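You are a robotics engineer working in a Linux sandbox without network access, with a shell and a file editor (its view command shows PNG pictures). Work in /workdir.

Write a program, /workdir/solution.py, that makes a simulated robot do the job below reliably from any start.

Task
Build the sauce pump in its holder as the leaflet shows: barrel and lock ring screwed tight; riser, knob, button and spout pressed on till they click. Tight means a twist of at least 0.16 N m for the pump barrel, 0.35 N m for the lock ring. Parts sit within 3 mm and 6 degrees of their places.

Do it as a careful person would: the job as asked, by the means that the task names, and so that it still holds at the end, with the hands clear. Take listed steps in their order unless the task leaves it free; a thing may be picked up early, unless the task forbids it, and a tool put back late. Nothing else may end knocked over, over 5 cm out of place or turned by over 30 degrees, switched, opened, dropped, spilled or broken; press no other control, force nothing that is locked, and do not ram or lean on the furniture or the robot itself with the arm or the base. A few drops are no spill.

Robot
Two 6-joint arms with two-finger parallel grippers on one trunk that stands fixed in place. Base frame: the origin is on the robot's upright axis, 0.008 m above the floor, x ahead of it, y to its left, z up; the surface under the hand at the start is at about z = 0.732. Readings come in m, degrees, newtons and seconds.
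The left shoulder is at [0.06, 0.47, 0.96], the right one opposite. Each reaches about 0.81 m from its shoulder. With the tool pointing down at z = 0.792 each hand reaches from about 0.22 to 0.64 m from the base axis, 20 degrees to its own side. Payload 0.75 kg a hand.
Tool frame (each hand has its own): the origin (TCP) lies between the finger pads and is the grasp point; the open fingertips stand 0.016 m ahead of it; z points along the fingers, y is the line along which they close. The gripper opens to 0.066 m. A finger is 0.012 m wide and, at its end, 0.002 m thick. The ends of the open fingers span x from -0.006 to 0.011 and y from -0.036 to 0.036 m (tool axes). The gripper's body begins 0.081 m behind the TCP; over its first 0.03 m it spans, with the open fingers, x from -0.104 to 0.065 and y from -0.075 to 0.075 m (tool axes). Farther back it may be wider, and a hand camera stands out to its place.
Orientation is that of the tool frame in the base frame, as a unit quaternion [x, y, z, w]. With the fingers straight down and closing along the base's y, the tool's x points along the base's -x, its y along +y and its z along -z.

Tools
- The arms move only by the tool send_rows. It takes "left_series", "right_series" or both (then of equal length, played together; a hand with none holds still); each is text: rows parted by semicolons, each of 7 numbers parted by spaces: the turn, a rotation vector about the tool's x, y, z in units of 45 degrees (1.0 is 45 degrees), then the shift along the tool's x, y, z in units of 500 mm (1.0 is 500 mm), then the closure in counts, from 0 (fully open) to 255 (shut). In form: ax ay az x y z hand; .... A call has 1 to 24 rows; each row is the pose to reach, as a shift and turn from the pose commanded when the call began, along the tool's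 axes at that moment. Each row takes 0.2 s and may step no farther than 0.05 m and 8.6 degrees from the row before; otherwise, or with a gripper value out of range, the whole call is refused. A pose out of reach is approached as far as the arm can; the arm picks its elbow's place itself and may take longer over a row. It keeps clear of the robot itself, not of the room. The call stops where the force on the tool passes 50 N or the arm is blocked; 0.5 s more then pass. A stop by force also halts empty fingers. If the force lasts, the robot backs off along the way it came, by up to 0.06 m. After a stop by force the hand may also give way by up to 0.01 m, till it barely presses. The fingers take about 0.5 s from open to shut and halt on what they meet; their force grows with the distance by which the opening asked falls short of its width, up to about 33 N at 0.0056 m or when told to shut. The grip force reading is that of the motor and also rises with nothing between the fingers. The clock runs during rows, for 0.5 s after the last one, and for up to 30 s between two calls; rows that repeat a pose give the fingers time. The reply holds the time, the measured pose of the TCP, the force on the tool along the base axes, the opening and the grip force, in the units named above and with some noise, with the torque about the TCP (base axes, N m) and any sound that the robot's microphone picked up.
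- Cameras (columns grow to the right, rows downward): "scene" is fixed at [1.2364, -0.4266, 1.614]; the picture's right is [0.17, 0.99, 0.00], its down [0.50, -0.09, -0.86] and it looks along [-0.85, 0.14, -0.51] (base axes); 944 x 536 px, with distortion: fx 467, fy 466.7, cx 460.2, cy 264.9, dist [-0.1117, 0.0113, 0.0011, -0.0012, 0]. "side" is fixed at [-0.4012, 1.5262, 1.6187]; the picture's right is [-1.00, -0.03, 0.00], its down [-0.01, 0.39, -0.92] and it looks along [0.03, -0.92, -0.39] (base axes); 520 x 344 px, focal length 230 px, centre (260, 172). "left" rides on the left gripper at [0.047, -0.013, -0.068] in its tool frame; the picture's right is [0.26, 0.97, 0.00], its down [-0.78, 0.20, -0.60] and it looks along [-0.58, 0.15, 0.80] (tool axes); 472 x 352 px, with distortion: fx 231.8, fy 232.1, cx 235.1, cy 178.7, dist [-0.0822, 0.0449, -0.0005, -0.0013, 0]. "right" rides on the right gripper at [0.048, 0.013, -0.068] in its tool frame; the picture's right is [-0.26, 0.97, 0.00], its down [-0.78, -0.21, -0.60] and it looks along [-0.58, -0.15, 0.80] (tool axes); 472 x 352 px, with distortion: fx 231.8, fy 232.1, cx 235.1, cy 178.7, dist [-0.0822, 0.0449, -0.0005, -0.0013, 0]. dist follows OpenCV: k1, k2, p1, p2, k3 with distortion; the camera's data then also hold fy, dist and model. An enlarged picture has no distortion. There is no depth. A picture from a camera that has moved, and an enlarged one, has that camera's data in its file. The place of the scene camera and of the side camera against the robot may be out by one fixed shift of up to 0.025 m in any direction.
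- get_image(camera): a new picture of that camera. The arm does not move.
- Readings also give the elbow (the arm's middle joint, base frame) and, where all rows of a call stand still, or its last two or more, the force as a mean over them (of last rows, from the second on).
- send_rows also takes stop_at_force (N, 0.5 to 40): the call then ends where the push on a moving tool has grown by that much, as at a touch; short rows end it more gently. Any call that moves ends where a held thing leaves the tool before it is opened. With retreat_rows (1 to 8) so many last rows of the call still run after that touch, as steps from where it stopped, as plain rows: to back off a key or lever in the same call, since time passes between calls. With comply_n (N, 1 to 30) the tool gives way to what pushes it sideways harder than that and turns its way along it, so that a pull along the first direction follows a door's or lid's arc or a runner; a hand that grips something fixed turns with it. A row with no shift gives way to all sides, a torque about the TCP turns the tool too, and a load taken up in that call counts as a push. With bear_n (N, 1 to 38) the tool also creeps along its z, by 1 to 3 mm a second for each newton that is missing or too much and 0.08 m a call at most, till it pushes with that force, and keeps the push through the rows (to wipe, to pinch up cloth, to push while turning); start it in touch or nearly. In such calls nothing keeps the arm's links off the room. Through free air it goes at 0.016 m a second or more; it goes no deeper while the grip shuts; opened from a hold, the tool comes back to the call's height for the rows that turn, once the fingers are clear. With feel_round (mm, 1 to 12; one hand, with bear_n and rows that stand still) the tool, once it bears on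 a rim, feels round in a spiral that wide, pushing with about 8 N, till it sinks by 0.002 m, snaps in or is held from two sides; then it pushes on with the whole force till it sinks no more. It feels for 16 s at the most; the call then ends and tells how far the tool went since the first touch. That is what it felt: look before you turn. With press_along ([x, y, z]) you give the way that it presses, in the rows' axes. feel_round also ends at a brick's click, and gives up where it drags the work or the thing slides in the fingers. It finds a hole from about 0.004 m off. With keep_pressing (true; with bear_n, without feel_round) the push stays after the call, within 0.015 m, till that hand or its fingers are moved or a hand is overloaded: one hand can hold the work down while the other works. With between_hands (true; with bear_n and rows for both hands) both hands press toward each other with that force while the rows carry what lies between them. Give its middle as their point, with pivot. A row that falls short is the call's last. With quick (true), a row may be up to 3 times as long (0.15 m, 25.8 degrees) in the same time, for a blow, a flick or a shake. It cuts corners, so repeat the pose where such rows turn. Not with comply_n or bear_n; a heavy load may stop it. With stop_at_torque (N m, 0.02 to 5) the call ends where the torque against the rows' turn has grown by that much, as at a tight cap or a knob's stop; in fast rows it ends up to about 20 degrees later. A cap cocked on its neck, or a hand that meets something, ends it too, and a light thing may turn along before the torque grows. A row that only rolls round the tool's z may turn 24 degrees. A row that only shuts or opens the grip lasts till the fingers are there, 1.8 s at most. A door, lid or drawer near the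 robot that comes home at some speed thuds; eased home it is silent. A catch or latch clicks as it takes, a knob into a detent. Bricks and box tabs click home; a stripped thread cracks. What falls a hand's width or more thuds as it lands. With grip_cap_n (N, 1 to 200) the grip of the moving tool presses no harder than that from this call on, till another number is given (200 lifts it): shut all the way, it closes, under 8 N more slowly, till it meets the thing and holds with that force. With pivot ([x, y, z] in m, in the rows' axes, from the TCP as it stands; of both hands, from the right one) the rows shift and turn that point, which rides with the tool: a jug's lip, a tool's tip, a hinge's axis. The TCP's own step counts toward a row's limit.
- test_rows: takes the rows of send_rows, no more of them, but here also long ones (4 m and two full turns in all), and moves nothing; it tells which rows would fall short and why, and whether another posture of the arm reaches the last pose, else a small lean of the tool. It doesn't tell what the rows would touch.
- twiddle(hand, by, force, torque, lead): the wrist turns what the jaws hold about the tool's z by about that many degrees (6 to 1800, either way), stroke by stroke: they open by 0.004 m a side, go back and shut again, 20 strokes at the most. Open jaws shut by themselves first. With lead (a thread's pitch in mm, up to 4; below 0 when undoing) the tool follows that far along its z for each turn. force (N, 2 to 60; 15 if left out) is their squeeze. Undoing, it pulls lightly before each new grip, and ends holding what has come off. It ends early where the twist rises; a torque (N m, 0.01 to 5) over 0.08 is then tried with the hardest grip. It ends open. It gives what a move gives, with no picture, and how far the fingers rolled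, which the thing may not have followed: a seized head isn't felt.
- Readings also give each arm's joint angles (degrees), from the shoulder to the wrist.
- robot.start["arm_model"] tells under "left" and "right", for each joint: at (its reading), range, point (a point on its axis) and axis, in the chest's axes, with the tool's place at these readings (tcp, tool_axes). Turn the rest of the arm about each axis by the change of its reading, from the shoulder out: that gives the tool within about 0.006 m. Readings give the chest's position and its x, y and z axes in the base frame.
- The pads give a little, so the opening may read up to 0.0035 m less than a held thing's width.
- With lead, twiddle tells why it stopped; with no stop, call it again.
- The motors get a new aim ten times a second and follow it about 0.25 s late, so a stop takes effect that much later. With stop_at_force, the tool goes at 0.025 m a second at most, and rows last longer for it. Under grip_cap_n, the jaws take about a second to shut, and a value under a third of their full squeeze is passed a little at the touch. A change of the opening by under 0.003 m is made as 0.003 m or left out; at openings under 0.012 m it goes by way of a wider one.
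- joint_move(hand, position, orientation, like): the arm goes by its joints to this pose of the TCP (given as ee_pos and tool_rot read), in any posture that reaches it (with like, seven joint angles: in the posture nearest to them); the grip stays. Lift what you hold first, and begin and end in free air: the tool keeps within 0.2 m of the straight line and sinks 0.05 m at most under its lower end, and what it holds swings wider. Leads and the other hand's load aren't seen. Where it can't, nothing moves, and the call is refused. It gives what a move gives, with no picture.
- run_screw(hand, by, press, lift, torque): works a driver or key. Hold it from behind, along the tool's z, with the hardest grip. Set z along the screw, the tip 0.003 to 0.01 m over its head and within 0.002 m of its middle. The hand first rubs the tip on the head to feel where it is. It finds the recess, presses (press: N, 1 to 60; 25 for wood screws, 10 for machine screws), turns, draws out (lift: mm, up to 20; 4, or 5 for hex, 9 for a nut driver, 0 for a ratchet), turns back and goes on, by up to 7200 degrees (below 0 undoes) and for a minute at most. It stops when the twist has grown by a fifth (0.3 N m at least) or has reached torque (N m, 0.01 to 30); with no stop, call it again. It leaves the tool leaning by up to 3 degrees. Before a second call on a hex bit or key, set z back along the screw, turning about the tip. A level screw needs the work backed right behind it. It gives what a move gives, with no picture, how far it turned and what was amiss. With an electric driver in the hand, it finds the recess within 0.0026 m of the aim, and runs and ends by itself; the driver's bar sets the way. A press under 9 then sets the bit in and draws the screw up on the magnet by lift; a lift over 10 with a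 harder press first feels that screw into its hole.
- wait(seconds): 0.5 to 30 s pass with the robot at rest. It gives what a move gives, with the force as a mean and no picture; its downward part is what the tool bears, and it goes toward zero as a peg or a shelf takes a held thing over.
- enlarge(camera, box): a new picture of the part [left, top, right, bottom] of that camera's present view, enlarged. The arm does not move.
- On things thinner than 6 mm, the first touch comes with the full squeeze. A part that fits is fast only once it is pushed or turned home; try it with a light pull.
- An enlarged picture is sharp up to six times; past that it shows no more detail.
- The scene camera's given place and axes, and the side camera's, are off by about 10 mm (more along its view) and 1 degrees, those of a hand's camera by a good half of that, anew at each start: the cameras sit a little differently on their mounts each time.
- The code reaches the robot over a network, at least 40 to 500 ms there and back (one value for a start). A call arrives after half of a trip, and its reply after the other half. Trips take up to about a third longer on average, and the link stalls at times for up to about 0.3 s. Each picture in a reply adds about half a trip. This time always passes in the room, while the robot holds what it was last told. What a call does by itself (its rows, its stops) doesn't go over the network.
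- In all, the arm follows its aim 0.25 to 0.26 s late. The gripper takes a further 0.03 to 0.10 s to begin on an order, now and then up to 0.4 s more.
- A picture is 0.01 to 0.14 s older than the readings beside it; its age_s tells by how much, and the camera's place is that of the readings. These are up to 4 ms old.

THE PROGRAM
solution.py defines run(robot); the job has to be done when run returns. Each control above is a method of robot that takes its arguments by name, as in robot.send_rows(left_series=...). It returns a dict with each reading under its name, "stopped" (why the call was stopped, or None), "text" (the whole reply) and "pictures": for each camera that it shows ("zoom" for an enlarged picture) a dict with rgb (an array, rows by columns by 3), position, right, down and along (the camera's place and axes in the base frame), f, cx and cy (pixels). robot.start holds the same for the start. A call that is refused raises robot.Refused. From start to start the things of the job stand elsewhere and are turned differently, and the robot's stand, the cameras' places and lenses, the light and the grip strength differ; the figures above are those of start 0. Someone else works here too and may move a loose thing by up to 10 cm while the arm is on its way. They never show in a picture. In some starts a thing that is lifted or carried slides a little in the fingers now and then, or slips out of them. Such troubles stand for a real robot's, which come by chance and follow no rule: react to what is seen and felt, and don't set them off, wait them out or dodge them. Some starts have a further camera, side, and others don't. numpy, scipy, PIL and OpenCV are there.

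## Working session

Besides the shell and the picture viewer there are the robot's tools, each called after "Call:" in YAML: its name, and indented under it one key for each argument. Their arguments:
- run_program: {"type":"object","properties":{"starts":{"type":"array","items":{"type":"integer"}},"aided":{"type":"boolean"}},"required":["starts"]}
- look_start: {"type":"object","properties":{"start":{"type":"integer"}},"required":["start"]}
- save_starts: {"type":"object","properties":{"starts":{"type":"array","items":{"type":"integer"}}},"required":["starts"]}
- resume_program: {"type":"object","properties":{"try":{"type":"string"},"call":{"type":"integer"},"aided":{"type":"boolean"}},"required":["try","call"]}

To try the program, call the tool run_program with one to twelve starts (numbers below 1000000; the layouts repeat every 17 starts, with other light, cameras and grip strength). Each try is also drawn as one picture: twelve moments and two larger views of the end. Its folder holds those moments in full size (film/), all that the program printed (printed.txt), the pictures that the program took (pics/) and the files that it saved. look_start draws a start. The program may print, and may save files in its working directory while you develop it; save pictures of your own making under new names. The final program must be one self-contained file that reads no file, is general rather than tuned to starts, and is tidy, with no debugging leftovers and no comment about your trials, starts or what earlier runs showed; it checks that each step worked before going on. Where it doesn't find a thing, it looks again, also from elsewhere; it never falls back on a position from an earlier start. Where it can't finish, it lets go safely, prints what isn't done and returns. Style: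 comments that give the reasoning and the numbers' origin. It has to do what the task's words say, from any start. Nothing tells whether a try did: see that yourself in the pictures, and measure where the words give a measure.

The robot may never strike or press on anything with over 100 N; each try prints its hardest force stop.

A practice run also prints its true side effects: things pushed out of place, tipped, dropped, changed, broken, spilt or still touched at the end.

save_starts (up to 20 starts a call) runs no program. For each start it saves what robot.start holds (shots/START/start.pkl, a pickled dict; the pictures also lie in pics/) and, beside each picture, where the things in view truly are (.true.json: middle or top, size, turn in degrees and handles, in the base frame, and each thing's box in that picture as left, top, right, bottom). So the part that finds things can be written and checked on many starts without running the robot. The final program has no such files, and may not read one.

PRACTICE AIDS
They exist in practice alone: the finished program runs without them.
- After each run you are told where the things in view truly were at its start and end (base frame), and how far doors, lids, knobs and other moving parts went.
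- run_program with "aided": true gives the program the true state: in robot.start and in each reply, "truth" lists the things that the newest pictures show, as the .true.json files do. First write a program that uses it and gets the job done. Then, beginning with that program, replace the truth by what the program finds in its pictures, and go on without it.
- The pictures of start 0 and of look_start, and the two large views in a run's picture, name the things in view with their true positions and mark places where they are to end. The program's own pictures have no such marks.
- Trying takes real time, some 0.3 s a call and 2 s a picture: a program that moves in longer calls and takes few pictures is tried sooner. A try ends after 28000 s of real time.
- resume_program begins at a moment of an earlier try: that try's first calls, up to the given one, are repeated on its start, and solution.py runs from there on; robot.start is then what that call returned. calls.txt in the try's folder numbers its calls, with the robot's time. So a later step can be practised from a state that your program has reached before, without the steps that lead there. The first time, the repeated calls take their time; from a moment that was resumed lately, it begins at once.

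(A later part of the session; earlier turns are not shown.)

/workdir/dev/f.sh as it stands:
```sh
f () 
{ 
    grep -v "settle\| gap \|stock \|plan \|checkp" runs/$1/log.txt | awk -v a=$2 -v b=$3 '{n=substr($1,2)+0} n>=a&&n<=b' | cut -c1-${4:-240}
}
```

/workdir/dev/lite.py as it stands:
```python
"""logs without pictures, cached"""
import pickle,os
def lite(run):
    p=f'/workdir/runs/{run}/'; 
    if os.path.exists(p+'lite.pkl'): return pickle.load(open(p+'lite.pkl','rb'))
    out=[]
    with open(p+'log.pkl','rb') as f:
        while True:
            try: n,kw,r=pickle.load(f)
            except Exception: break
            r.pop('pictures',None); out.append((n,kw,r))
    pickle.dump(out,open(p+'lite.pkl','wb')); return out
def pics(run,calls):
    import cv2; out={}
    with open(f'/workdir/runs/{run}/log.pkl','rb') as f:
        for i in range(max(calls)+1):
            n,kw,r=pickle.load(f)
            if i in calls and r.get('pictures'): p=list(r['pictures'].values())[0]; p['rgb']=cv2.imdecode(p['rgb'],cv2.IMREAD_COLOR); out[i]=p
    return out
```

```bash
cd /workdir && cat src/m_handle.py src/f_parts.py
```

```text
# ---------------------------------------------------------------- handling parts

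def measure_grip(bench):
    """See how the held part lies in the fingers, where it may have slid or swung round."""
    arm, thing = bench.working, bench.held
    thing.place, thing.views = arm.tool @ bench.grip, []
    bench.snap(arm, thing)
    view, shape, best = thing.views[-1], thing.shape, (0.7 * FOUND, bench.grip)
    if thing.kind is SPRING:
        shape, view.edges = SPRING_ENVELOPE, busy_outlines(view.edges, length(view.eye - thing.middle) / view.focal[0])
    for swing, spread, doubt in [(0, (1.2, 0.8, 1.2, 1.5, 2.5, 1.5), 0)] + [(swing, (4, 0.8, 4, 2, 9, 2), 0.03)
                                                                            for swing in (0, -20, 20, -40, 40, -60, 60)]:
        if swing and best[0] > FOUND:
            break
        guess = view.tool @ turned(bench.grip, rot_y(swing), np.array([PAD_X, 0, TIP_Z / 2]))
        place, share = fit(shape, guess, [view], spread, view.tool, bench.hiders(thing))
        if share - doubt > best[0]:
            best = share - doubt, inverse(view.tool) @ thing.kind.like(place, view.tool @ bench.grip)
    log(" in hand", round(best[0], 2), fmt(best[1] @ inverse(bench.grip)), arm.gap)
    if best[1] is bench.grip and not holds(arm, bench.width):
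        raise Lost("it is no longer in the fingers")
    bench.grip, thing.place = best[1], arm.tool @ best[1]


def holds(arm, width):
    """Whether the fingers have shut on something of this width. The pads give by up to 3.5 mm."""
    return max(width - 4.5 * MM, 0.5 * MM) < arm.gap < width + 1.5 * MM


def take(bench, thing, hold, lift):
    """Pick a part up, unless a last look shows that it lies too far off for this hold."""
    arm, planned = hold.arm, thing.place
    bench.travel(arm, arm.postures(drawn_back(hold.tool, 40 * MM)), hold.gap)
    bench.snap(arm, thing)
    share = bench.measure(thing, (3, 3, 0.8, 1, 1, 3), 1)
    log(" hover", round(share, 2), fmt(inverse(planned) @ thing.place))
    if share < FOUND:
        raise Lost("it is no longer there")
    if thing.kind.apart(planned, thing.place) > 5 * MM:
        return
    tool = thing.place @ inverse(planned) @ hold.tool
    arm.settle(tool, tool[:3, 2], 1.6 * MM)
    # The closing fingers centre the part between them.
    grip = shifted(inverse(arm.tool) @ thing.place, [0, -(inverse(arm.tool) @ tool)[1, 3], 0])
    arm.set_gap(0)
    log(" gap", arm.gap, round(hold.width, 4))
    if not holds(arm, hold.width):
        raise Lost("the fingers missed it")
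    bench.held, bench.grip, bench.width, bench.origin = thing, grip, hold.width, thing.place
    arm.load, start = thing.kind.bulk.mass, arm.tool
    # What is too heavy to lift so far out is drawn nearer first.
    for pull in (0, 0.03, 0.06, 0.09):
        arm.move(shifted(start, lift * UP + pull * arm.inward(start[:3, 3])), 10 * MM)
        if arm.tool[2, 3] - start[2, 3] > 0.4 * lift or burden(arm.q, arm.load) < HEAVY:
            break
    measure_grip(bench)


def height_over(bench, place):
    return (bench.working.tool @ bench.grip)[2, 3] - place[2, 3]


def steer(bench, place, poses, force=0):
    """Take the held part through poses over a place, pressing it down. Returns the height that it gets to."""
    bench.working.bear(poses @ inverse(bench.grip), force, bench.grip[:3, 3])
    trace(bench, place)
    # The valve block tips out of its holder if the pump is pushed aside.
    if length((bench.working.tool @ bench.grip - place)[:2, 3]) > 6 * MM:
        raise Trouble("it is pushed aside")
    return height_over(bench, place)


def glide(bench, place, heights, force=0):
    return steer(bench, place, [shifted(place, height * UP) for height in heights], force)


def sink(bench, place, lowest):
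    """Lower the held part over a place until it rests, or is down to lowest. Returns its height.

    The arm gives by 1 mm for 2 N, so a step of 4 mm that is blocked presses lightly and shows as a lag.
    """
    height, stalls = height_over(bench, place), 0
    while height > lowest and stalls < 2:
        step = 2 * MM if stalls else min(4 * MM, height - lowest + 2 * MM)
        before, height = height, glide(bench, place, height - step * np.array([0.4, 0.7, 0.85, 0.94, 0.98, 1]), 2 * stalls)
        stalls = stalls + 1 if before - height < 0.8 * MM else 0
    trace()
    return height


def sunflower(k):
    """Points that cover a disc evenly, from its middle outward."""
    return rot_z(137.5 * k) @ [0.5 * MM * np.sqrt(k), 0, 0]


def rock(bench, place, home):
    """Walk a part down a rod that it grips, by rocking it. Under a plain push the soft arm would lunge as it frees.

    Where it stalls above the height home it is pressed harder, and a little aside in case it rests on a rim.
    """
    height, force, stalls = height_over(bench, place), 6, 0
    axis = bench.working.inward(place[:3, 3])
    while height > 1.5 * MM and force < 24:
        here = shifted(place, height * UP + sunflower(2 * stalls))
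        poses = [turned(here, rot(axis * np.radians(tilt)), apply(here, bench.held.shape.middle))
                 for tilt in (-4, 0, 4, 0) * 4 + (0,)]
        before, height = height, steer(bench, place, poses, force)
        force, stalls = (force + 2, stalls + 1) if before - height < 0.8 * MM else (max(force - 1, 5), 0)
        if before - height > 6 * MM or stalls and height < home:
            break
    trace()
    if force >= 24:
        raise Trouble("it sticks on the rod")


def peck(bench, place, rim):
    """Find the opening for a part that rests on a rim at this height. Returns the place where it went in.

    It is lifted and set down on point after point: sliding it would drag the loose parts along.
    """
    bias = np.zeros(3)
    for offset in map(sunflower, range(18)):
        spot = shifted(place, offset - bias)
        if glide(bench, spot, rim + MM * np.array([4, 6, 6, 4, 2.5, 1.5, 0.7, 0, -0.7, -1.4, -2.1, -2.8, -3.5])) < rim - 1.5 * MM:
            trace()
            return spot
        bias[:2] += 0.35 * ((bench.working.tool @ bench.grip)[:3, 3] - place[:3, 3] - offset)[:2]
    trace()
    raise Trouble("it does not go in")


def feed(bench, place, lowest, home, rubbing):
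    """Lower the held part into a place, past all rims. Returns the line it took.

    Below the height rubbing it grips the rod. It is in once it rests below the height home.
    """
    spot = place
    for _ in range(10):
        height = sink(bench, spot, lowest)
        if height < home:
            return spot
        if height < rubbing:
            rock(bench, place, home)
        else:
            spot = peck(bench, place, height)
    raise Trouble("it does not go in")


def back_off(arm, points):
    """Draw the hand back along its fingers until they are well clear of these points, as far as the arm can."""
    goal = None
    for by in np.arange(20, 91, 10) * MM:
        if not arm.reaches(drawn_back(arm.tool, by)):
            break
        goal = drawn_back(arm.tool, by)
        if by > 35 * MM and hand_clearance(apply(inverse(goal), points), arm.gap)[0] > 15 * MM:
            break
    if goal is not None:
        arm.move(goal, 8 * MM)


def let_go(bench, opening):
    arm, thing = bench.working, bench.held
    arm.load = 0
    arm.bear([arm.tool] * 2, 0)
    thing.place, thing.views, bench.held = arm.tool @ bench.grip, [], None
    arm.set_gap(bench.width + opening)
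    back_off(arm, thing.skin)


def hover(bench, place, height):
    """Carry the held part to this height over a place. Returns False if it has slid so that the hold is no good."""
    arm, before = bench.working, bench.grip
    bench.travel(arm, arm.postures(shifted(place, height * UP) @ inverse(bench.grip)))
    measure_grip(bench)
    return bench.held.kind.apart(before, bench.grip) < 3 * MM


def put_down(bench, hold):
    """Put the held part on the table, unless it has slid so that the hold is no good. Returns whether it did."""
    thing, place = bench.held, hold.tool @ bench.grip
    if hover(bench, place, hold.stop.lift):
        if sink(bench, place, -3 * MM) > 6 * MM:
            bench.working.move(shifted(bench.working.tool, 20 * MM * UP), 10 * MM)
            bench.shunned.append(place[:2, 3])
            raise Trouble("it does not come down to the table")
        let_go(bench, hold.stop.opening)
        thing.place = thing.kind.like(hold.stop.rest.place)
    return not bench.held


def bring(bench, thing, goal, aside=False):
    """Get a part to hover over the goal, by way of stopovers if need be, and return its pose at the goal.

    With aside, get it only to a stopover.
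    """
    for _ in range(12):
        hold = next_hold(bench, thing, goal, aside)
        log("hold", hold.arm.name, "lean", round(angle_between(hold.tool[:3, 2], -UP)), hold.tool[:3, 3], "pick" if not bench.held else "goal" if hold.stop is goal else "put", np.degrees(hold.arm.solve(hold.tool)[0]).round())
        if not bench.held:
            # What is stuck part way into the pump has to be lifted straight out.
            offset = goal.place[:3, 3] + goal.lift * UP - thing.place[:3, 3]
            take(bench, thing, hold, max(30 * MM, offset[2] * (length(offset[:2]) < 10 * MM)))
        elif hold.stop is goal:
            place = hold.tool @ bench.grip
            if hover(bench, place, goal.lift):
                return place
        elif put_down(bench, hold) and aside:
            return thing.place
    raise Trouble("it keeps shifting")


def free_hand(bench):
    """Open the fingers a little and draw them back from whatever they are at."""
    arm, bench.held = bench.working, None
    arm.load = 0
    arm.bear([arm.tool] * 2, 0)
    if arm.closure == 255:
        arm.set_gap(arm.gap + OPENING)
    back_off(arm, bench.obstacles())


# ---------------------------------------------------------------- the parts
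# Measured in close-ups. Each part's frame is at its foot, z up as it sits in the pump. The pump's own frame is the
# holder's: on the table under the barrel, x toward the riser.

SPAN = 66  # from the barrel's axis to the riser's
EGG = ((0, 0, 10), (SPAN, 0, 0))


def bore(radius, top, *floors, x=0):
    """A round cavity, open above; floors are (radius, height) from the deepest up."""
    steps = [corner for (r, z), (_, above) in zip(floors, floors[1:]) for corner in ((r, z), (r, above))]
    return Swept([(0, floors[0][1]), *steps, floors[-1], (radius, top), (radius, top + 2), (0, top + 2)], at=(x, 0, 0))


Bulk = namedtuple("Bulk", "centre mass")


class Kind:
    """A kind of thing. symmetry is "none", "round", "reversible" (round, with like ends) or "ball"."""

    def __init__(self, name, colour, symmetry, shape, usual=(0,), count=1):
        self.name, self.colour, self.symmetry, self.shape = name, colour, symmetry, shape
        self.usual, self.count = usual, count

    def apart(self, a, b):
        """How far the thing moves between two poses, leaving out turns that do not show."""
        arm = self.shape.radius * (self.symmetry != "ball")
        marks = self.shape.middle + arm * np.array([[0, 0, 1], [0, 0, -1], [self.symmetry == "none", 0, 0]])
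        return np.linalg.norm(apply(a, marks) - apply(b, marks), axis=1).max()

    def like(self, place, other=None):
        """The same pose, turned as near to another as its symmetry allows; by default so that its y lies level."""
        if self.symmetry == "none":
            return place
        axis = place[:3, 2]
        if other is None:
            axis = UP if self.symmetry == "ball" else -axis if self.symmetry == "reversible" and axis[2] < 0 else axis
            rotation = rot_z(bearing(axis)) @ rot_y(angle_between(axis, UP))
        elif self.symmetry == "ball":
            rotation = other[:3, :3]
        else:
            rotation = Rotation.align_vectors(axis, other[:3, 2])[0].as_matrix() @ other[:3, :3]
        return pose(rotation, apply(place, self.shape.middle) - rotation @ self.shape.middle)

    def usual_rests(self):
        return [rest for rest in self.rests if any(abs(angle_between(rest[:3, 2], UP) - tilt) < 6 for tilt in self.usual)]

    @cached_property
    def bulk(self):
        """Its centre of mass and its mass in kg, if it is of steel or of plastic."""
        low, high = self.shape.points.min(0), self.shape.points.max(0)
        cloud = np.random.default_rng(0).uniform(low, high, (20000, 3))
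        inside = self.shape.depth(cloud) < 0
        return Bulk(cloud[inside].mean(0), inside.mean() * np.prod(high - low) * (7900 if self.colour == "steel" else 1300))

    def leanings(self, rest):
        """Poses on the edge of its foot from which it safely falls back into this rest."""
        def tipped(heading, tilt):
            place = turned(rest, rot_z(heading) @ rot_y(tilt) @ rot_z(-heading), apply(rest, self.bulk.centre))
            return shifted(place, -apply(place, self.shape.points)[:, 2].min() * UP)

        found = []
        for heading in bearing(rest[:3, 0] if abs(rest[2, 0]) < 0.7 else rest[:3, 2]) + np.arange(0, 360, 90):
            rises = np.diff([apply(tipped(heading, tilt), self.bulk.centre)[2] for tilt in range(3, 49, 3)]) > 0.02 * MM
            tilt = 0.55 * (3 + 3 * np.argmin([*rises, False]))
            found += [tipped(heading, tilt)] if tilt > 12 else []
        return found

    @cached_property
    def rests(self):
        """Its poses on a level top, middle over the origin: upright, and where else its centre of mass lies low."""
        chance, points = np.random.default_rng(0), self.shape.points
        if self.symmetry == "none":
            ups = unit(np.vstack([np.unique(-ConvexHull(points).equations[:, :3].round(2), axis=0),
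                                  chance.normal(size=(1500, 3))]))
        else:
            last = {"round": 180, "reversible": 90, "ball": 0}[self.symmetry]
            ups = np.array([[np.sin(a), 0, np.cos(a)] for a in np.radians(range(last + 1))])
        heights = ups @ self.bulk.centre - (ups @ points.T).min(1)
        steady = np.where(ups @ ups.T > np.cos(np.radians(14)), heights, 1).argmin(1) == np.arange(len(ups))
        rests = []
        for up in [UP, *ups[steady & (heights < 2.5 * heights.min()) & (ups[:, 2] < 0.95)]]:
            rotation = Rotation.align_vectors(UP, up)[0].as_matrix()
            rests.append(pose(rotation, -np.r_[(rotation @ self.shape.middle)[:2], (points @ up).min()]))
        return rests


HOLDER = Kind("holder", "black", "none", Shape(
    Swept([(0, 0), (0.01, 0), (0.01, 5), (0, 5)], rectangle(177, 118.5), at=(27.7, 0, 0)),
    Swept([(18.8, 5), (29.3, 5), (29.3, 18), (18.8, 18)], EGG),
    *[Swept([(0, 5), (4, 5), (4, 7.5), (0, 7.5)], at=(x, y, 0)) for x in (-53.5, 109) for y in (-51, 51)]))
BOARD = Kind("drying board", "blue", "none", Shape(
    Swept([(0, 0), (0.01, 0), (0.01, 8), (0, 8)], rectangle(208, 88)),
    *[Swept([(0, 8), (7.7, 8), (7.7, 22), (0, 22)], at=(x, 0, 0)) for x in (-75, -15)],
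    *[Swept([(5.2, 8), (8.6, 8), (8.6, 13), (5.2, 13)], at=(75, y, 0)) for y in (-22, 22)]))
LEAFLET = Kind("leaflet", "white", "none", Shape(
    Swept([(0, -4), (0.01, -4), (0.01, 0), (0, 0)], rectangle(297, 420), at=(69, 0, 134), rotation=rot_y(-62))))
DISH = Kind("dish", "white", "none", Shape(
    Swept([(0, 0), (4, 0), (8, 14), (5, 14), (2, 3), (0, 3)], rectangle(214, 84))), count=2)
# A recipe card stands behind the dishes, where the cameras get no full view. Its corner of the table is kept clear.
RECIPE_CORNER = Kind("recipe card", None, "none", Shape(Hull(list(itertools.product((190, 450), (-450, -130), (0, 280))))))
BLOCK = Kind("valve block", "white", "none", Shape(
    Swept([(0, 0), (17.9, 0), (17.9, 34), (0, 34)], EGG),
    cavities=[bore(22.8, 34, (8.7, 12), (22.8, 18.3)), bore(12.8, 34, (8.7, 12), (12.8, 18.3), x=SPAN)]))
BALL = Kind("valve ball", "steel", "ball", Shape(Wire([(0, 0, 8)], 8)), count=2)
BARREL = Kind("pump barrel", "steel", "round", Shape(Swept(
    [(18, 0), (21.5, 0), (21.5, 9.1), (21.5, 76), (26.6, 76), (26.6, 84.7), (21.1, 84.7), (21.1, 101), (19.2, 101),
     (18, 100)])), usual=(90,))
RISER = Kind("riser pipe", "steel", "round", Shape(Swept(
    [(8.7, 0), (11.9, 0), (11.9, 79.2), (15.8, 79.2), (15.8, 85), (11.9, 85), (11.9, 92), (8.9, 92), (8.9, 108),
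     (7.7, 109), (5.9, 109), (5.9, 82), (8.7, 82)])), usual=(90,))
SPRING = Kind("return spring", "steel", "reversible", Shape(Swept([(14.2, 0), (16.7, 4), (16.7, 42), (14.2, 42)])))
SPRING_ENVELOPE = Shape(Swept([(0, 0), (16.9, 0), (16.9, 44), (0, 44)]))
PISTON = Kind("piston", "white", "round", Shape(Swept(
    [(0, 0), (13, 0), (13, 2.5), (17.4, 2.5), (17.4, 7.5), (17.4, 10.4), (17.4, 16), (4.5, 16), (4.5, 95), (3.2, 95),
     (3.2, 105), (2.2, 106), (0, 106)])))
GUIDE = Kind("rod guide", "yellow", "round", Shape(Swept(
    [(5.1, 0), (17, 0), (17, 10.3), (20.9, 10.3), (20.9, 13.8), (11, 13.8), (11, 23.6), (10.6, 24), (5.9, 24),
     (5.1, 23.2)])))
LID = Kind("pump lid", "steel", "none", Shape(
    Swept([(0, 0), (74.8, 0), (74.8, 14), (71.9, 14), (71.9, 2), (0, 2)], at=(22, 0, 0)),
    cavities=[bore(22.8, 2, (22.8, -2)), bore(13, 2, (13, -2), x=SPAN)]))
LOCK_RING = Kind("lock ring", "black", "round", Shape(Swept(
    [(22, 0), (28.2, 0), (28.2, 18.8), (27.2, 19), (27.2, 22), (13, 22), (12.2, 21.2), (12.2, 18), (22, 18)])))
RING = Kind("portion ring", "green", "reversible", Shape(Swept(
    [(5, 0.8), (5.9, 0), (12, 0.3), (12, 8.7), (5.9, 9), (5, 8.2)])), count=2)
KNOB = Kind("pump knob", "black", "round", Shape(Swept(
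    [(0, 10), (3.5, 10), (3.5, 0), (10.8, 0), (10.8, 11.2), (21, 15), (21, 17.7), (21, 22.6), (20.5, 23), (14.2, 23),
     (13.4, 22.2), (13.4, 18), (0, 18)])))
BUTTON = Kind("colour button", "red", "round", Shape(Swept(
    [(0, 0), (12.3, 0), (12.9, 0.8), (12.9, 12.4), (10.4, 15), (0, 15)])))
SPOUT = Kind("spout", "steel", "none", Shape(
    Swept([(0, 18), (9.3, 18), (9.3, 1.7), (10.8, 0), (13.4, 0), (13.4, 18), (13.4, 28.1), (9.4, 32.1), (0, 32.1)]),
    Wire([(12, 0, 25.3), (39.7, 0, 27.9), (43.4, 0, 27.6), (46.4, 0, 25.9), (48.6, 0, 22.8), (52, 0, 15.4)], 4.4),
    cavities=[Swept([(0, -6), (7.4, -6), (4.5, 0), (0, 0)], at=(52, 0, 15.4), rotation=rot_y(-25))]), usual=(90, 180))
PARTS = (BLOCK, BALL, BARREL, RISER, SPRING, PISTON, GUIDE, LID, LOCK_RING, RING, KNOB, BUTTON, SPOUT)
CARRIERS = (HOLDER, BOARD, LID, RING)  # other things may lie on these
```

```bash
cd /workdir && . dev/f.sh; for r in 60 73; do echo "== $r"; grep -n "STEP 8\|STEP 10" runs/045_start$r/log.txt; a=$(grep "STEP 8" runs/045_start$r/log.txt | tr -d '[' | cut -d] -f1); b=$(grep "STEP 10" runs/045_start$r/log.txt | tr -d '[' | cut -d] -f1); f 045_start$r $a $b 700; done; cat dev/prelude.py
```

```text
== 60
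221:[439] STEP 8 pump lid
269:[557] STEP 10 portion ring
[439]  after 0.58 [0.25 1.51 0.85] [ 0.02  0.15 -0.  ] [([0.459, -0.053, 0.861], 38.0, 0, [0.849, 0.873])]
[439] STEP 8 pump lid
[439] hold right lean 0 [ 0.33 -0.22  0.75] pick [ 42.  28. 117.   0.  35.  22.]
[443]  hover 0.59 [ 0.06 -2.03 -0.05] [-0.19 -0.    0.01]
[448]  in hand 0.64 [ 0.43  0.77 -0.33] [-0.57 -0.5   3.85] 0.002
[448] hold right lean 1 [ 0.39 -0.05  0.86] goal [ 52.  42.  64.  -1.  74. -25.]
[450]  in hand 0.52 [ 0.19 -0.19  0.3 ] [-0.11  0.03  0.14] 0.002
[450]  peek 0.84 0.06
[452]  mouth 0.57 [-1.35 -0.84  0.07]
[476]  path (0.8 0.4 65.8 F0) (0.7 0.7 63.0 F1) (0.1 -0.3 60.2 F-2) (0.6 0.0 56.9 F1) (0.5 1.3 56.2 F1) (-0.1 0.0 51.2 F0) (0.1 0.2 46.2 F1) (-0.0 0.2 43.0 F-1) (0.3 0.1 40.2 F1) (0.5 0.8 36.7 F1) (-0.5 -0.4 31.4 F-2) (0.3 -0.1 27.2 F1) (-0.3 -0.4 21.9 F-0) (0.6 1.0 19.2 F2) (1.0 0.4 17.2 F3) (0.3 1.2 15.1 F6) (0.1 0.8 14.1 F6) (0.0 0.8 15.0 F7) (0.5 1.1 14.1 F8) (0.4 1.4 14.8 F6) (0.3 1.4 14.5 F5)
[478]  path (0.5 1.2 15.8 F3) (-0.5 -0.2 11.3 F1)
[486]  path (0.5 0.4 7.6 F2) (0.6 0.4 6.0 F3) (0.7 0.4 5.4 F3) (-0.0 -0.4 3.2 F3) (0.8 0.6 1.8 F5) (1.2 1.0 0.6 F6) (1.2 1.1 0.8 F6) (1.1 1.0 0.8 F5)
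[486]  release [([0.46, -0.073, 0.854], -92.0, 4, [0.839, 0.869])]
[490]  after 0.49 [-0.48 -1.11 -1.24] [-2.13 -3.64  2.94] [([0.46, -0.073, 0.854], -92.0, 4, [0.84, 0.868])]
[490] STEP 9 lock ring
[490] hold left lean 28 [0.55 0.15 0.75] pick [ 41.  55.  66. -33.  49.  81.]
[495]  hover 0.54 [-0.1   0.74  0.46] [ 0.03 -1.63 -0.  ]
[500]  in hand 0.53 [0.03 0.42 0.01] [-0.   -0.49  0.  ] 0.0559
[500] hold left lean 30 [ 0.46 -0.05  0.87] goal [54. 49. 54. -5. 48.  9.]
[502]  in hand 0.53 [-0.1  -0.03  0.09] [ 0.02 -0.07 -0.01] 0.0559
[502]  peek 0.84 0
[504]  mouth 0.58 [1.02 0.24 0.44]
[519]  path (0.2 -0.3 55.8 F2) (-0.6 0.6 46.7 F1) (-0.6 0.4 39.7 F2) (0.5 0.6 35.9 F2) (0.4 -0.3 30.4 F3) (-0.2 -0.8 25.2 F2) (0.8 1.0 18.5 F2) (-0.0 -0.6 13.6 F-0) (1.0 1.5 8.4 F2) (-0.1 -0.8 2.4 F2) (0.6 -0.2 -0.2 F7) (0.7 -0.2 -0.2 F9) (0.8 -0.2 -0.2 F11)
[519]  release [([0.461, -0.053, 0.863], 46.0, 0, [0.852, 0.874])]
[523]  after 0.46 [ 0.3  -0.53 -0.05] [-0.49  0.88  0.  ] [([0.461, -0.052, 0.863], 46.0, 0, [0.852, 0.874])]
[523]  stroke right 288 lean 0 [[46.0, 54.0, 39.0, 0.0, 87.0, -130.0], [46.0, 54.0, 39.0, 0.0, 87.0, 154.0]]
[542]  path 32:0.05/7/0.5/0.6 64:0.05/9/0.2/0.6 96:0.04/11/0.2/0.5 128:0.08/12/0.2/0.6 160:0.05/15/0.4/0.6 192:0.04/17/0.1/1.1 224:0.06/8/0.2/1.1 256:0.07/11/0.5/1.2 284:0.04/14/0.4/1.2
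[554]  path 32:0.08/12/0.4/0.8 64:0.19/18/0.7/0.7 96:0.77/10/2.9/0.9 97:0.69/12/2.6/1.4
[557]  tight True 699.0000000000009 12 [([0.46, -0.051, 0.861], 34.0, 0, [0.85, 0.872])]
[557] STEP 10 portion ring
[557] hold right lean 9 [ 0.3  -0.47  0.75] pick [  1.  19. 138.  -4.  32. -13.]
== 73
239:[496] STEP 8 pump lid
286:[593] STEP 10 portion ring
[496]  after 0.63 [0.51 0.05 0.31] [-0.09 -0.01 -0.  ] [([0.481, 0.093, 0.872], -139.0, 0, [0.86, 0.884])]
[496] STEP 8 pump lid
[496] hold left lean 10 [ 0.32 -0.06  0.76] pick [ 61.  61.  49.  10.  67. 107.]
[500]  hover 0.65 [-1.2   0.08  0.52] [-1.48  0.7   0.16]
[504]  in hand 0.61 [-1.39  0.4   0.36] [-1.1   0.26 -2.26] 0.002
[504] hold left lean 10 [0.45 0.13 0.87] goal [37. 39. 68. 10. 76. 63.]
[507]  in hand 0.54 [ 0.37 -0.08  0.25] [ 0.07 -0.48 -0.27] 0.002
[507]  peek 0.81 0.02
[509]  mouth 0.64 [0.74 1.03 0.12]
[530]  path (-1.1 0.8 55.4 F-6) (-0.5 0.2 49.4 F-4) (1.0 -1.7 47.2 F1) (-0.2 -0.4 39.3 F-2) (0.5 -0.9 35.4 F-2) (0.7 -0.7 31.6 F0) (-0.1 -0.1 25.0 F-0) (0.3 -1.4 19.9 F-0) (-0.1 -0.1 12.2 F-2) (1.7 -1.2 8.4 F-0) (1.0 -1.2 5.1 F1) (0.9 -1.3 2.7 F4) (1.1 -1.0 0.8 F5) (1.6 -1.0 0.9 F6) (1.4 -1.0 0.5 F4)
[530]  release [([0.482, 0.071, 0.866], -90.0, 5, [0.85, 0.881])]
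[534]  after 0.51 [1.65 1.59 2.07] [ 1.1  -1.42 -1.24] [([0.483, 0.071, 0.865], -90.0, 5, [0.85, 0.88])]
[534] STEP 9 lock ring
[534] hold left lean 9 [0.45 0.46 0.76] pick [  6.  30. 111. -14.  40. 100.]
[537]  hover 0.54 [ 0.55  0.77 -0.15] [ 0.16 -0.69 -0.  ]
[542]  in hand 0.51 [-0.05  0.57 -0.46] [ 0.35 -0.18 -0.06] 0.0554
[542] hold left lean 10 [0.48 0.09 0.88] goal [ 41.  41.  62.   4.  68. -20.]
[545]  in hand 0.53 [ 0.04  0.04 -0.01] [ 0.2   0.1  -0.03] 0.0554
[545]  peek 0.86 0.02
[547]  mouth 0.7 [ 0.83 -1.39  0.38]
[566]  path (-0.7 0.5 55.3 F-1) (-0.0 -0.0 50.2 F2) (-0.9 0.1 44.5 F1) (0.5 0.9 39.4 F0) (0.7 0.5 31.0 F-0) (0.9 -1.3 27.8 F0) (0.4 -0.0 23.1 F2) (0.4 0.1 19.4 F2) (-0.0 -0.1 13.5 F2) (-0.8 0.9 9.2 F0) (-0.0 0.6 3.6 F2) (-0.2 0.8 0.3 F5) (0.8 0.8 -0.1 F14) (0.5 0.8 0.0 F7)
[566]  release [([0.482, 0.093, 0.874], -29.0, 0, [0.863, 0.885])]
[570]  after 0.53 [-0.25  0.8   0.1 ] [-0.06  0.28 -0.  ] [([0.482, 0.094, 0.874], -29.0, 0, [0.863, 0.885])]
[570]  stroke left 288 lean 0 [[42.0, 50.0, 44.0, -0.0, 86.0, 166.0], [42.0, 50.0, 44.0, -0.0, 86.0, -118.0]]
[590]  path 32:0.09/19/0.3/0.9 64:0.07/18/0.6/0.8 96:0.04/16/0.5/0.9 128:0.07/17/0.5/1.0 160:0.09/19/0.4/1.0 192:0.02/12/0.5/1.1 224:0.12/19/0.8/1.2 256:0.57/19/2.4/1.4 257:0.51/11/2.1/1.3 258:0.56/13/2.4/1.4 259:0.61/14/2.4/1.4 260:0.58/11/2.4/1.5 261:0.73/12/2.8/1.5 262:0.77/11/3.1/1.4
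[593]  tight True 818.0000000000009 12 [([0.482, 0.095, 0.872], 76.0, 0, [0.861, 0.883])]
[593] STEP 10 portion ring
[593] hold right lean 3 [ 0.48 -0.26  0.76] pick [ 27.  39.  91.   1.  47. -16.]


import sys,time,pickle,glob
sys.path.insert(0,'/workdir/dev')
import rec
from rec import Rec
np.set_printoptions(linewidth=200,suppress=True,precision=2)
def _log(*a):
    with open('log.txt','a') as f: print(f'[{REC.calls}]',*a,file=f)
builtins.LOG=_log
def begin(robot,state=None):
    global REC
    REC=Rec(robot)
    if state is None: return Bench(REC)
    S=rec.load_state(glob.glob('/workdir/runs/'+state)[0],globals(),REC); REC.calls=S['calls']; REC.truth=S['truth']
    for a in S['b'].arms:
        a.snaps=0
        if not hasattr(a,'doubt'): a.doubt,a.stickiness=np.full(6,8.),np.ones(6)
    return S['b']
def checkpoint(b,name='state'):
    for t in b.things:
        t.views=t.views[-4:]
        for v in t.views: v.__dict__.pop('edges',None)
    rec.save_state(dict(b=b,truth=REC.truth,calls=REC.calls),name+'.pkl',globals()); log('checkpoint',name)
def true(name): return [(x['centre'],x['yaw'],x['tilt'],x['foot_top_z']) for x in REC.latest if name in x['name']]
def one(b,k,n=0): return [t for t in b.things if t.kind is k][n]
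def fmt(P): return f'{P[:3,3]*1e3} {np.degrees(rotvec(P[:3,:3]))}'
def miss(a,T): return f'{(a.tool[:3,3]-T[:3,3])*1e3} {np.degrees(rotvec(a.tool[:3,:3]@T[:3,:3].T))}'
def extra(a): return ' | '.join(l for l in a.reply['text'].split('\n') if not l.startswith(('left_','right_','chest','time_s','head','stops so')) and 'joints allow' not in l)
def show(b,a,name): 
    import cv2; cv2.imwrite(name+'.png',a.picture().rgb[...,::-1])
_tr=[]
def trace(b=None,P=None):
    if b is None:
        log(' path',' '.join(_tr)); _tr.clear(); return
    a=b.working; d=((a.tool@b.grip)[:3,3]-P[:3,3])*1e3
    _tr.append(f'({d[0]:.1f} {d[1]:.1f} {d[2]:.1f} F{a.force[2]:.0f}){extra(a)}')
```

```bash
cd /workdir && . dev/f.sh; for r in 58; do echo "== $r"; a=$(grep "STEP 8" runs/045_start$r/log.txt | tr -d '[' | cut -d] -f1); b=$(grep "STEP 11" runs/045_start$r/log.txt | tr -d '[' | cut -d] -f1); f 045_start$r $a $b 700; done
```

```text
== 58
[425]  after 0.67 [ 0.05 -0.59  0.18] [0.04 0.86 0.  ] [([0.495, 0.067, 0.864], 29.0, 0, [0.852, 0.876])]
[425] STEP 8 pump lid
[425] hold right lean 30 [ 0.31 -0.16  0.75] pick [ 39.  30. 124.  69.  27.  56.]
[429]  hover 0.66 [ 0.7   0.63 -0.06] [-0.81  0.05  0.01]
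[434]  in hand 0.64 [1.2  1.52 1.57] [ 0.84  1.36 -0.98] 0.0026
[434] hold right lean 29 [0.42 0.03 0.87] goal [ 48.  47.  59.  26.  58. 119.]
[436]  in hand 0.53 [-0.08 -0.14 -0.03] [0.89 1.02 1.21] 0.0026
[436]  peek 0.84 0.02
[438]  mouth 0.47 [-1.85 -2.19 -4.74]
[457]  path (-0.5 0.1 60.3 F-0) (0.4 -0.5 54.7 F-1) (-0.5 0.5 49.1 F0) (0.0 0.1 44.7 F-0) (-0.3 0.8 39.4 F0) (0.1 1.2 35.8 F1) (-0.7 0.2 28.1 F0) (-0.4 0.1 20.9 F0) (0.0 -0.1 12.5 F-1) (-1.8 -1.2 2.1 F-3) (0.3 1.0 -0.8 F4) (0.3 1.4 -0.9 F5) (0.3 0.9 -2.3 F6) (0.3 0.9 -2.4 F5) (0.1 0.9 -2.1 F4)
[457]  release [([0.493, 0.047, 0.855], -96.0, 3, [0.843, 0.867])]
[461]  after 0.58 [-0.5   0.65 -0.33] [-0.76  0.15 -0.31] [([0.493, 0.046, 0.853], -96.0, 0, [0.846, 0.86])]
[461] STEP 9 lock ring
[461] hold right lean 50 [ 0.62 -0.03  0.76] pick [ 32.  69.  46.  51.  28. -68.]
[465]  hover 0.52 [ 1.52 -0.94 -2.24] [ 0.27 -0.53 -0.  ]
[470]  in hand 0.53 [-0.51  0.5   0.39] [-0.15 -0.14  0.18] 0.055
[470] hold right lean 50 [0.49 0.06 0.88] goal [ 45.  49.  62.  46.  32. -62.]
[472]  in hand 0.6 [-0.05  0.14  0.05] [ 0.05 -0.05 -0.06] 0.055
[472]  peek 0.84 0.02
[474]  mouth 0.64 [-1.2   1.64  0.43]
[496]  path (-0.3 -0.5 54.6 F1) (0.8 0.1 51.1 F2) (0.7 -1.1 46.4 F1) (0.3 0.2 41.8 F2) (-0.6 -0.8 35.4 F0) (-0.1 -0.3 29.5 F2) (0.3 -0.4 27.1 F2) (0.6 0.7 24.2 F2) (0.1 0.4 21.4 F2) (0.2 0.4 18.3 F1) (0.4 -0.0 15.4 F1) (0.4 -0.1 12.5 F1) (0.5 0.0 9.0 F2) (0.2 -0.0 6.1 F2) (-0.3 -0.4 1.9 F2) (-0.1 -0.2 0.1 F4) (0.2 0.4 0.1 F6) (0.2 0.4 0.0 F6)
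[496]  release [([0.495, 0.068, 0.866], 155.0, 0, [0.855, 0.877])]
[500]  after 0.51 [-0.25  1.33 -0.01] [-0.39 -0.02 -0.  ] [([0.494, 0.068, 0.866], 156.0, 0, [0.855, 0.877])]
[500]  stroke left 164 lean 10 [[46.0, 55.0, 37.0, -10.0, 87.0, 83.0], [39.0, 56.0, 36.0, 10.0, 88.0, -85.0]]
[513]  path 32:0.05/18/0.2/0.8 64:0.04/17/0.3/1.7 96:0.07/10/0.3/2.2 128:0.06/7/0.5/3.1 160:0.06/7/0.8/3.7
[525]  path 32:0.07/17/0.8/1.4 64:0.07/16/1.0/1.0 96:0.06/8/0.4/1.7 128:0.07/9/0.4/2.5 160:0.10/7/0.4/3.2
[600]  path 32:0.44/18/2.3/0.9 33:0.31/10/1.8/0.8 34:0.26/17/1.5/1.1 66:0.43/17/2.7/1.5 67:0.33/17/1.8/1.4 68:0.30/17/1.8/1.3 69:0.34/17/1.9/1.3 70:0.31/17/1.9/1.3 71:0.32/16/2.0/1.4 72:0.32/17/2.0/1.4 73:0.34/16/2.0/1.4 74:0.38/17/2.0/1.3 75:0.37/18/1.8/1.4 76:0.33/17/1.7/1.5 77:0.41/17/2.0/1.6 78:0.49/17/2.2/1.6 79:0.33/15/1.8/1.5 80:0.30/17/1.8/1.6 81:0.35/17/1.7/1.7 82:0.35/17/1.7/1.7 83:0.32/17/1.9/1.6 84:0.40/14/2.0/1.6 85:0.37/13/2.0/1.6 86:0.37/9/1.9/1.5 87:0.38/10/1.9/1.5 88:0.40/9/1.9/1.5 89:0.45/14/1.9/1.4 90:0.33/9/1.8/1.4 91:0.32/9/1.6/1.6 92:0.35/11/1.8/1.4 93:0.37/10/1.7/1.7 94:0.37/9/1.7/1.6 95:0.40/18/2.0/2.0 96:0.51/8/2.1/1.7 97:0.32/9/1.4/1.6 98:0.39/18/1.8/2.0 99:0.49/10/
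[603]  tight True 630.0000000000009 12 [([0.494, 0.068, 0.864], 69.0, 0, [0.853, 0.875])]
[603] STEP 10 portion ring
[603] hold left lean 19 [0.39 0.02 0.76] pick [ 61.  55.  63. -22.  62.  93.]
[606]  hover 0.77 [1.15 0.45 1.47] [-0.27 -0.22 -0.  ]
[610]  in hand 0.74 [ 0.05  0.97 -0.5 ] [ 0.16 -0.18 -0.06] 0.0238
[610] hold left lean 20 [0.49 0.07 0.89] goal [ 39.  40.  64.  13.  61. -41.]
[613]  in hand 0.78 [-0.05 -0.    0.14] [-0.29 -0.02  0.1 ] 0.0229
[613]  peek 0.89 0
[615]  mouth 0.49 [2.39 0.66 8.6 ]
[632]  path (0.2 -0.4 35.7 F2) (0.3 -0.4 31.7 F3) (-0.6 0.5 27.1 F-2) (0.8 -0.3 23.7 F2) (0.1 -0.0 19.2 F2) (0.3 -0.2 14.7 F2) (0.4 -0.3 10.9 F4) (0.7 -0.6 9.1 F2) (0.9 0.4 6.1 F4) (0.8 -0.5 5.2 F3) (0.4 -0.6 3.3 F3) (0.7 -0.7 1.5 F5) (1.0 -1.0 0.4 F4) (0.7 -0.7 -2.0 F3) (1.5 -0.9 -4.2 F6)
[632]  release [([0.37, -0.255, 0.738], -135.0, 0, [0.734, 0.743]), ([0.495, 0.068, 0.881], 75.0, 0, [0.876, 0.885])]
[636]  after 0.75 [ 0.83 -0.47 -3.26] [ 0.29  0.3  -0.  ] [([0.37, -0.255, 0.738], -135.0, 0, [0.734, 0.743]), ([0.495, 0.068, 0.881], 75.0, 0, [0.876, 0.885])]
[636] STEP 11 portion ring
[636] hold right lean 36 [ 0.37 -0.24  0.75] pick [ 50.  44.  94. -27.  71. -31.]
```

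```bash
cd /workdir && grep "^\[600\]" runs/045_start58/log.txt | cut -c700-; cat tmp/t.py tmp/c.py tmp/pc.py; python3 tmp/t.py 045_start58 500 535 "lock ring,pump barrel" | cut -c1-260
```

```text
/2.0/1.9 100:0.36/17/2.1/1.7 101:0.49/14/2.2/1.8 102:0.53/10/2.1/1.7 103:0.56/9/2.0/2.1 104:0.42/12/2.1/2.0 105:0.45/14/2.3/1.9 106:0.48/17/2.5/1.8 107:0.54/12/2.4/2.0 108:0.69/10/2.6/2.0 109:0.39/16/1.9/2.0 110:0.43/13/2.0/1.9 111:0.57/13/2.1/1.9 112:0.55/8/1.9/2.1 113:0.41/12/2.1/1.9 114:0.48/13/2.3/1.8 115:0.43/10/1.9/2.0 116:0.49/16/2.1/2.0 117:0.53/10/2.1/2.1 118:0.48/11/2.2/1.9 119:0.47/12/2.1/2.1 120:0.56/11/2.1/2.1 121:0.47/11/2.2/2.2 122:0.54/10/2.0/2.2 123:0.61/9/2.1/2.3 124:0.53/14/2.2/2.3 125:0.53/9/2.0/2.4 126:0.55/13/2.4/2.4 127:0.64/10/2.3/2.2 128:0.60/11/2.5/2.2 129:0.65/8/2.4/2.4 130:0.63/14/2.4/2.4
import sys; sys.path.insert(0,'dev')
import rec,numpy as np
from lite import *; L=lite(sys.argv[1]); names=sys.argv[4].split(',')
for i in range(int(sys.argv[2]),int(sys.argv[3])+1):
    n,k,r=L[i]
    if n!='send_rows': continue
    h='left' if 'left_series' in k else 'right'; rows=k[h+'_series'].split(';')
    T=[(np.round(np.array(x['centre'])*1000,1).tolist(),x.get('yaw_deg',x.get('turn')),x.get('tilt_deg',x.get('tilt'))) for nm in names for x in r.get('truth') or [] if nm in x['name']]
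    print(i,len(rows),(np.array(r[h+'_ee_pos'])*1000).round(1).tolist(),np.round(r[h+'_ft_force']).astype(int).tolist(),r[h+'_moment'],r[h+'_finger_gap'],r[h+'_grip_force'],T)
import sys; sys.path.insert(0,'dev')
import rec,numpy as np
from lite import *; L=lite(sys.argv[1])
for i in range(int(sys.argv[2]),int(sys.argv[3])+1):
    n,k,r=L[i]
    if n!='send_rows': print(i,n); continue
    h='left' if 'left_series' in k else 'right'; rows=k[h+'_series'].split(';')
    ex=' | '.join(l for l in r['text'].split('\n') if not l.startswith(('left_','right_','chest','time_s','head','stops so')) and 'joints allow' not in l)
    print(i,r['time_s'],h,len(rows),np.delete(r[h+'_joint angles'],2),r[h+'_ee_pos'],r[h+'_ft_force'],r[h+'_finger_gap'],ex[:200])
    if len(sys.argv)>4:
        for row in rows[:int(sys.argv[4])]: print('     ',(np.array(row.split(),float)*[45,45,45,500,500,500,1]).round(1).tolist())
"""tmp/pc.py run call call ... -> tmp/a.png (the next picture at or after each call)"""
import sys; sys.path.insert(0,'dev')
from lite import *; from util import *
ims=[];lab=[];jobs={}
for a in sys.argv[1:]:
    if '_' in a: run=a; L=lite(a); continue
    jobs.setdefault(run,[]).append(next(i for i in range(int(a),len(L)) if L[i][0] in('enlarge','get_image')))
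for run,c in jobs.items():
    P=pics(run,c)
    for i in c: ims.append(gam(P[i]['rgb'],.75)); lab.append(f'{run[9:]}:{i}')
sheet(ims,'tmp/a.png',min(3,len(ims)),(472,352),lab)
501 24 [251.4, -505.6, 1067.9] [4, -2, 3] [0.04, -0.16, 0.05] 0.066 0.0 [([494.0, 68.0, 866.0], None, 0), ([494.0, 68.0, 812.0], None, 0)]
502 1 [250.0, -506.2, 1067.6] [4, 0, 3] [-0.01, -0.15, 0.02] 0.066 0.1 [([494.0, 68.0, 866.0], None, 0), ([494.0, 68.0, 812.0], None, 0)]
503 24 [475.8, 69.4, 956.3] [-6, 6, -2] [-0.1, -0.05, 0.01] 0.0658 0.0 [([494.0, 68.0, 866.0], None, 0), ([494.0, 68.0, 812.0], None, 0)]
504 3 [484.6, 60.2, 918.7] [-10, 9, -2] [-0.07, -0.14, -0.04] 0.0658 0.0 [([494.0, 68.0, 866.0], None, 0), ([494.0, 68.0, 812.0], None, 0)]
505 18 [489.0, 68.2, 870.5] [-9, 9, -2] [-0.09, -0.09, -0.01] 0.0658 0.0 [([494.0, 68.0, 866.0], None, 0), ([494.0, 68.0, 812.0], None, 0)]
506 13 [489.0, 67.6, 872.6] [1, -2, 2] [0.06, 0.13, 0.04] 0.0658 0.0 [([494.0, 68.0, 866.0], None, 0), ([494.0, 68.0, 812.0], None, 0)]
507 1 [489.5, 66.7, 872.9] [-9, 9, 1] [0.14, -0.1, 0.02] 0.055 33.1 [([493.0, 69.0, 866.0], None, 0), ([494.0, 69.0, 812.0], None, 0)]
508 2 [489.5, 66.3, 872.5] [8, -8, 18] [0.52, 0.4, -0.01] 0.055 33.3 [([493.0, 69.0, 866.0], None, 0), ([494.0, 69.0, 812.0], None, 0)]
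509 9 [490.1, 67.5, 872.8] [6, -6, 18] [0.33, -0.12, 0.05] 0.055 32.9 [([494.0, 68.0, 866.0], None, 0), ([494.0, 68.0, 811.0], None, 0)]
510 9 [491.6, 68.4, 873.7] [4, -4, 17] [0.21, 0.03, 0.04] 0.055 33.0 [([495.0, 68.0, 866.0], None, 0), ([494.0, 68.0, 812.0], None, 0)]
511 9 [492.5, 68.8, 874.8] [-2, 3, 10] [0.21, -0.22, 0.07] 0.055 32.8 [([494.0, 68.0, 865.0], None, 0), ([494.0, 68.0, 812.0], None, 0)]
512 9 [493.5, 69.1, 875.8] [-4, 4, 7] [0.09, -0.73, 0.06] 0.055 33.3 [([494.0, 68.0, 865.0], None, 0), ([494.0, 68.0, 812.0], None, 0)]
513 9 [494.6, 68.0, 875.6] [-6, 6, 7] [-0.56, -0.8, 0.06] 0.055 32.5 [([494.0, 68.0, 865.0], None, 0), ([494.0, 68.0, 812.0], None, 0)]
514 2 [494.6, 68.3, 876.0] [-9, 6, -7] [-0.36, -0.47, 0.09] 0.055 33.0 [([494.0, 68.0, 865.0], None, 0), ([494.0, 68.0, 812.0], None, 0)]
515 1 [494.1, 69.6, 873.8] [-6, 4, -2] [-0.12, -0.07, 0.05] 0.066 0.0 [([494.0, 68.0, 865.0], None, 0), ([494.0, 68.0, 812.0], None, 0)]
516 3 [495.4, 73.2, 897.0] [-3, 2, -3] [-0.16, -0.08, 0.04] 0.066 0.0 [([494.0, 68.0, 865.0], None, 0), ([494.0, 68.0, 812.0], None, 0)]
517 24 [487.1, 65.2, 895.9] [-6, 7, -1] [-0.05, -0.04, -0.05] 0.066 0.0 [([494.0, 68.0, 865.0], None, 0), ([494.0, 68.0, 812.0], None, 0)]
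518 13 [490.2, 66.6, 872.6] [1, -2, 3] [0.15, 0.1, 0.0] 0.066 0.0 [([494.0, 68.0, 865.0], None, 0), ([494.0, 68.0, 812.0], None, 0)]
519 1 [490.4, 66.5, 872.5] [9, -9, 12] [0.29, 0.3, 0.04] 0.0557 33.0 [([494.0, 68.0, 865.0], None, 0), ([494.0, 68.0, 812.0], None, 0)]
520 2 [490.3, 66.5, 872.3] [9, -10, 16] [0.18, -0.03, 0.04] 0.0557 33.3 [([494.0, 68.0, 865.0], None, 0), ([494.0, 68.0, 811.0], None, 0)]
521 9 [491.2, 66.9, 873.1] [6, -6, 17] [-0.39, -0.21, 0.07] 0.0557 33.0 [([495.0, 68.0, 865.0], None, 0), ([494.0, 68.0, 812.0], None, 0)]
522 9 [491.5, 67.8, 874.0] [4, -4, 16] [-0.25, 0.21, 0.07] 0.0557 32.8 [([494.0, 68.0, 865.0], None, 0), ([494.0, 68.0, 812.0], None, 0)]
523 9 [492.4, 68.5, 875.3] [-4, 4, 8] [-0.23, -0.27, 0.06] 0.0557 33.5 [([494.0, 68.0, 865.0], None, 0), ([494.0, 68.0, 812.0], None, 0)]
524 9 [493.2, 68.6, 875.6] [-6, 4, 9] [-0.09, -0.27, 0.07] 0.0557 32.3 [([494.0, 68.0, 864.0], None, 0), ([494.0, 68.0, 812.0], None, 0)]
525 9 [494.1, 67.9, 875.9] [-8, 7, 7] [-0.5, -0.69, 0.1] 0.0557 32.3 [([494.0, 68.0, 864.0], None, 0), ([494.0, 68.0, 812.0], None, 0)]
526 2 [494.1, 68.5, 876.6] [-12, 8, -11] [-0.38, -0.38, 0.06] 0.0557 33.3 [([494.0, 68.0, 865.0], None, 0), ([494.0, 68.0, 812.0], None, 0)]
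527 1 [494.4, 68.7, 877.0] [-4, 4, -1] [-0.01, 0.05, -0.05] 0.0656 0.0 [([493.0, 69.0, 864.0], None, 0), ([493.0, 69.0, 812.0], None, 0)]
528 3 [497.4, 72.9, 900.8] [-5, 4, 0] [-0.03, -0.08, 0.06] 0.0656 0.0 [([493.0, 69.0, 864.0], None, 0), ([493.0, 69.0, 812.0], None, 0)]
529 24 [485.9, 66.3, 895.0] [-10, 11, -2] [-0.11, -0.12, -0.03] 0.0656 0.1 [([493.0, 69.0, 864.0], None, 0), ([493.0, 69.0, 812.0], None, 0)]
530 13 [489.7, 67.2, 868.9] [2, -2, 5] [0.0, 0.03, -0.01] 0.0656 0.1 [([494.0, 69.0, 864.0], None, 0), ([494.0, 69.0, 812.0], None, 0)]
531 1 [489.9, 67.0, 869.0] [5, -6, 5] [0.26, 0.12, 0.06] 0.0559 33.0 [([493.0, 69.0, 864.0], None, 0), ([493.0, 69.0, 812.0], None, 0)]
532 2 [489.7, 66.9, 868.7] [8, -10, 19] [0.47, 0.4, 0.05] 0.0559 33.1 [([493.0, 69.0, 864.0], None, 0), ([493.0, 69.0, 811.0], None, 0)]
533 9 [490.7, 67.7, 869.1] [3, -3, 18] [-0.12, -0.15, 0.44] 0.0559 33.4 [([494.0, 69.0, 864.0], None, 0), ([494.0, 69.0, 811.0], None, 0)]
534 1 [490.7, 67.5, 869.2] [-5, 6, 10] [-0.62, -0.39, 0.31] 0.0559 33.1 [([494.0, 68.0, 864.0], None, 0), ([494.0, 68.0, 812.0], None, 0)]
535 1 [491.0, 67.5, 869.2] [2, -2, 17] [-0.14, -0.16, 0.26] 0.0559 33.4 [([494.0, 68.0, 864.0], None, 0), ([494.0, 68.0, 812.0], None, 0)]
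```

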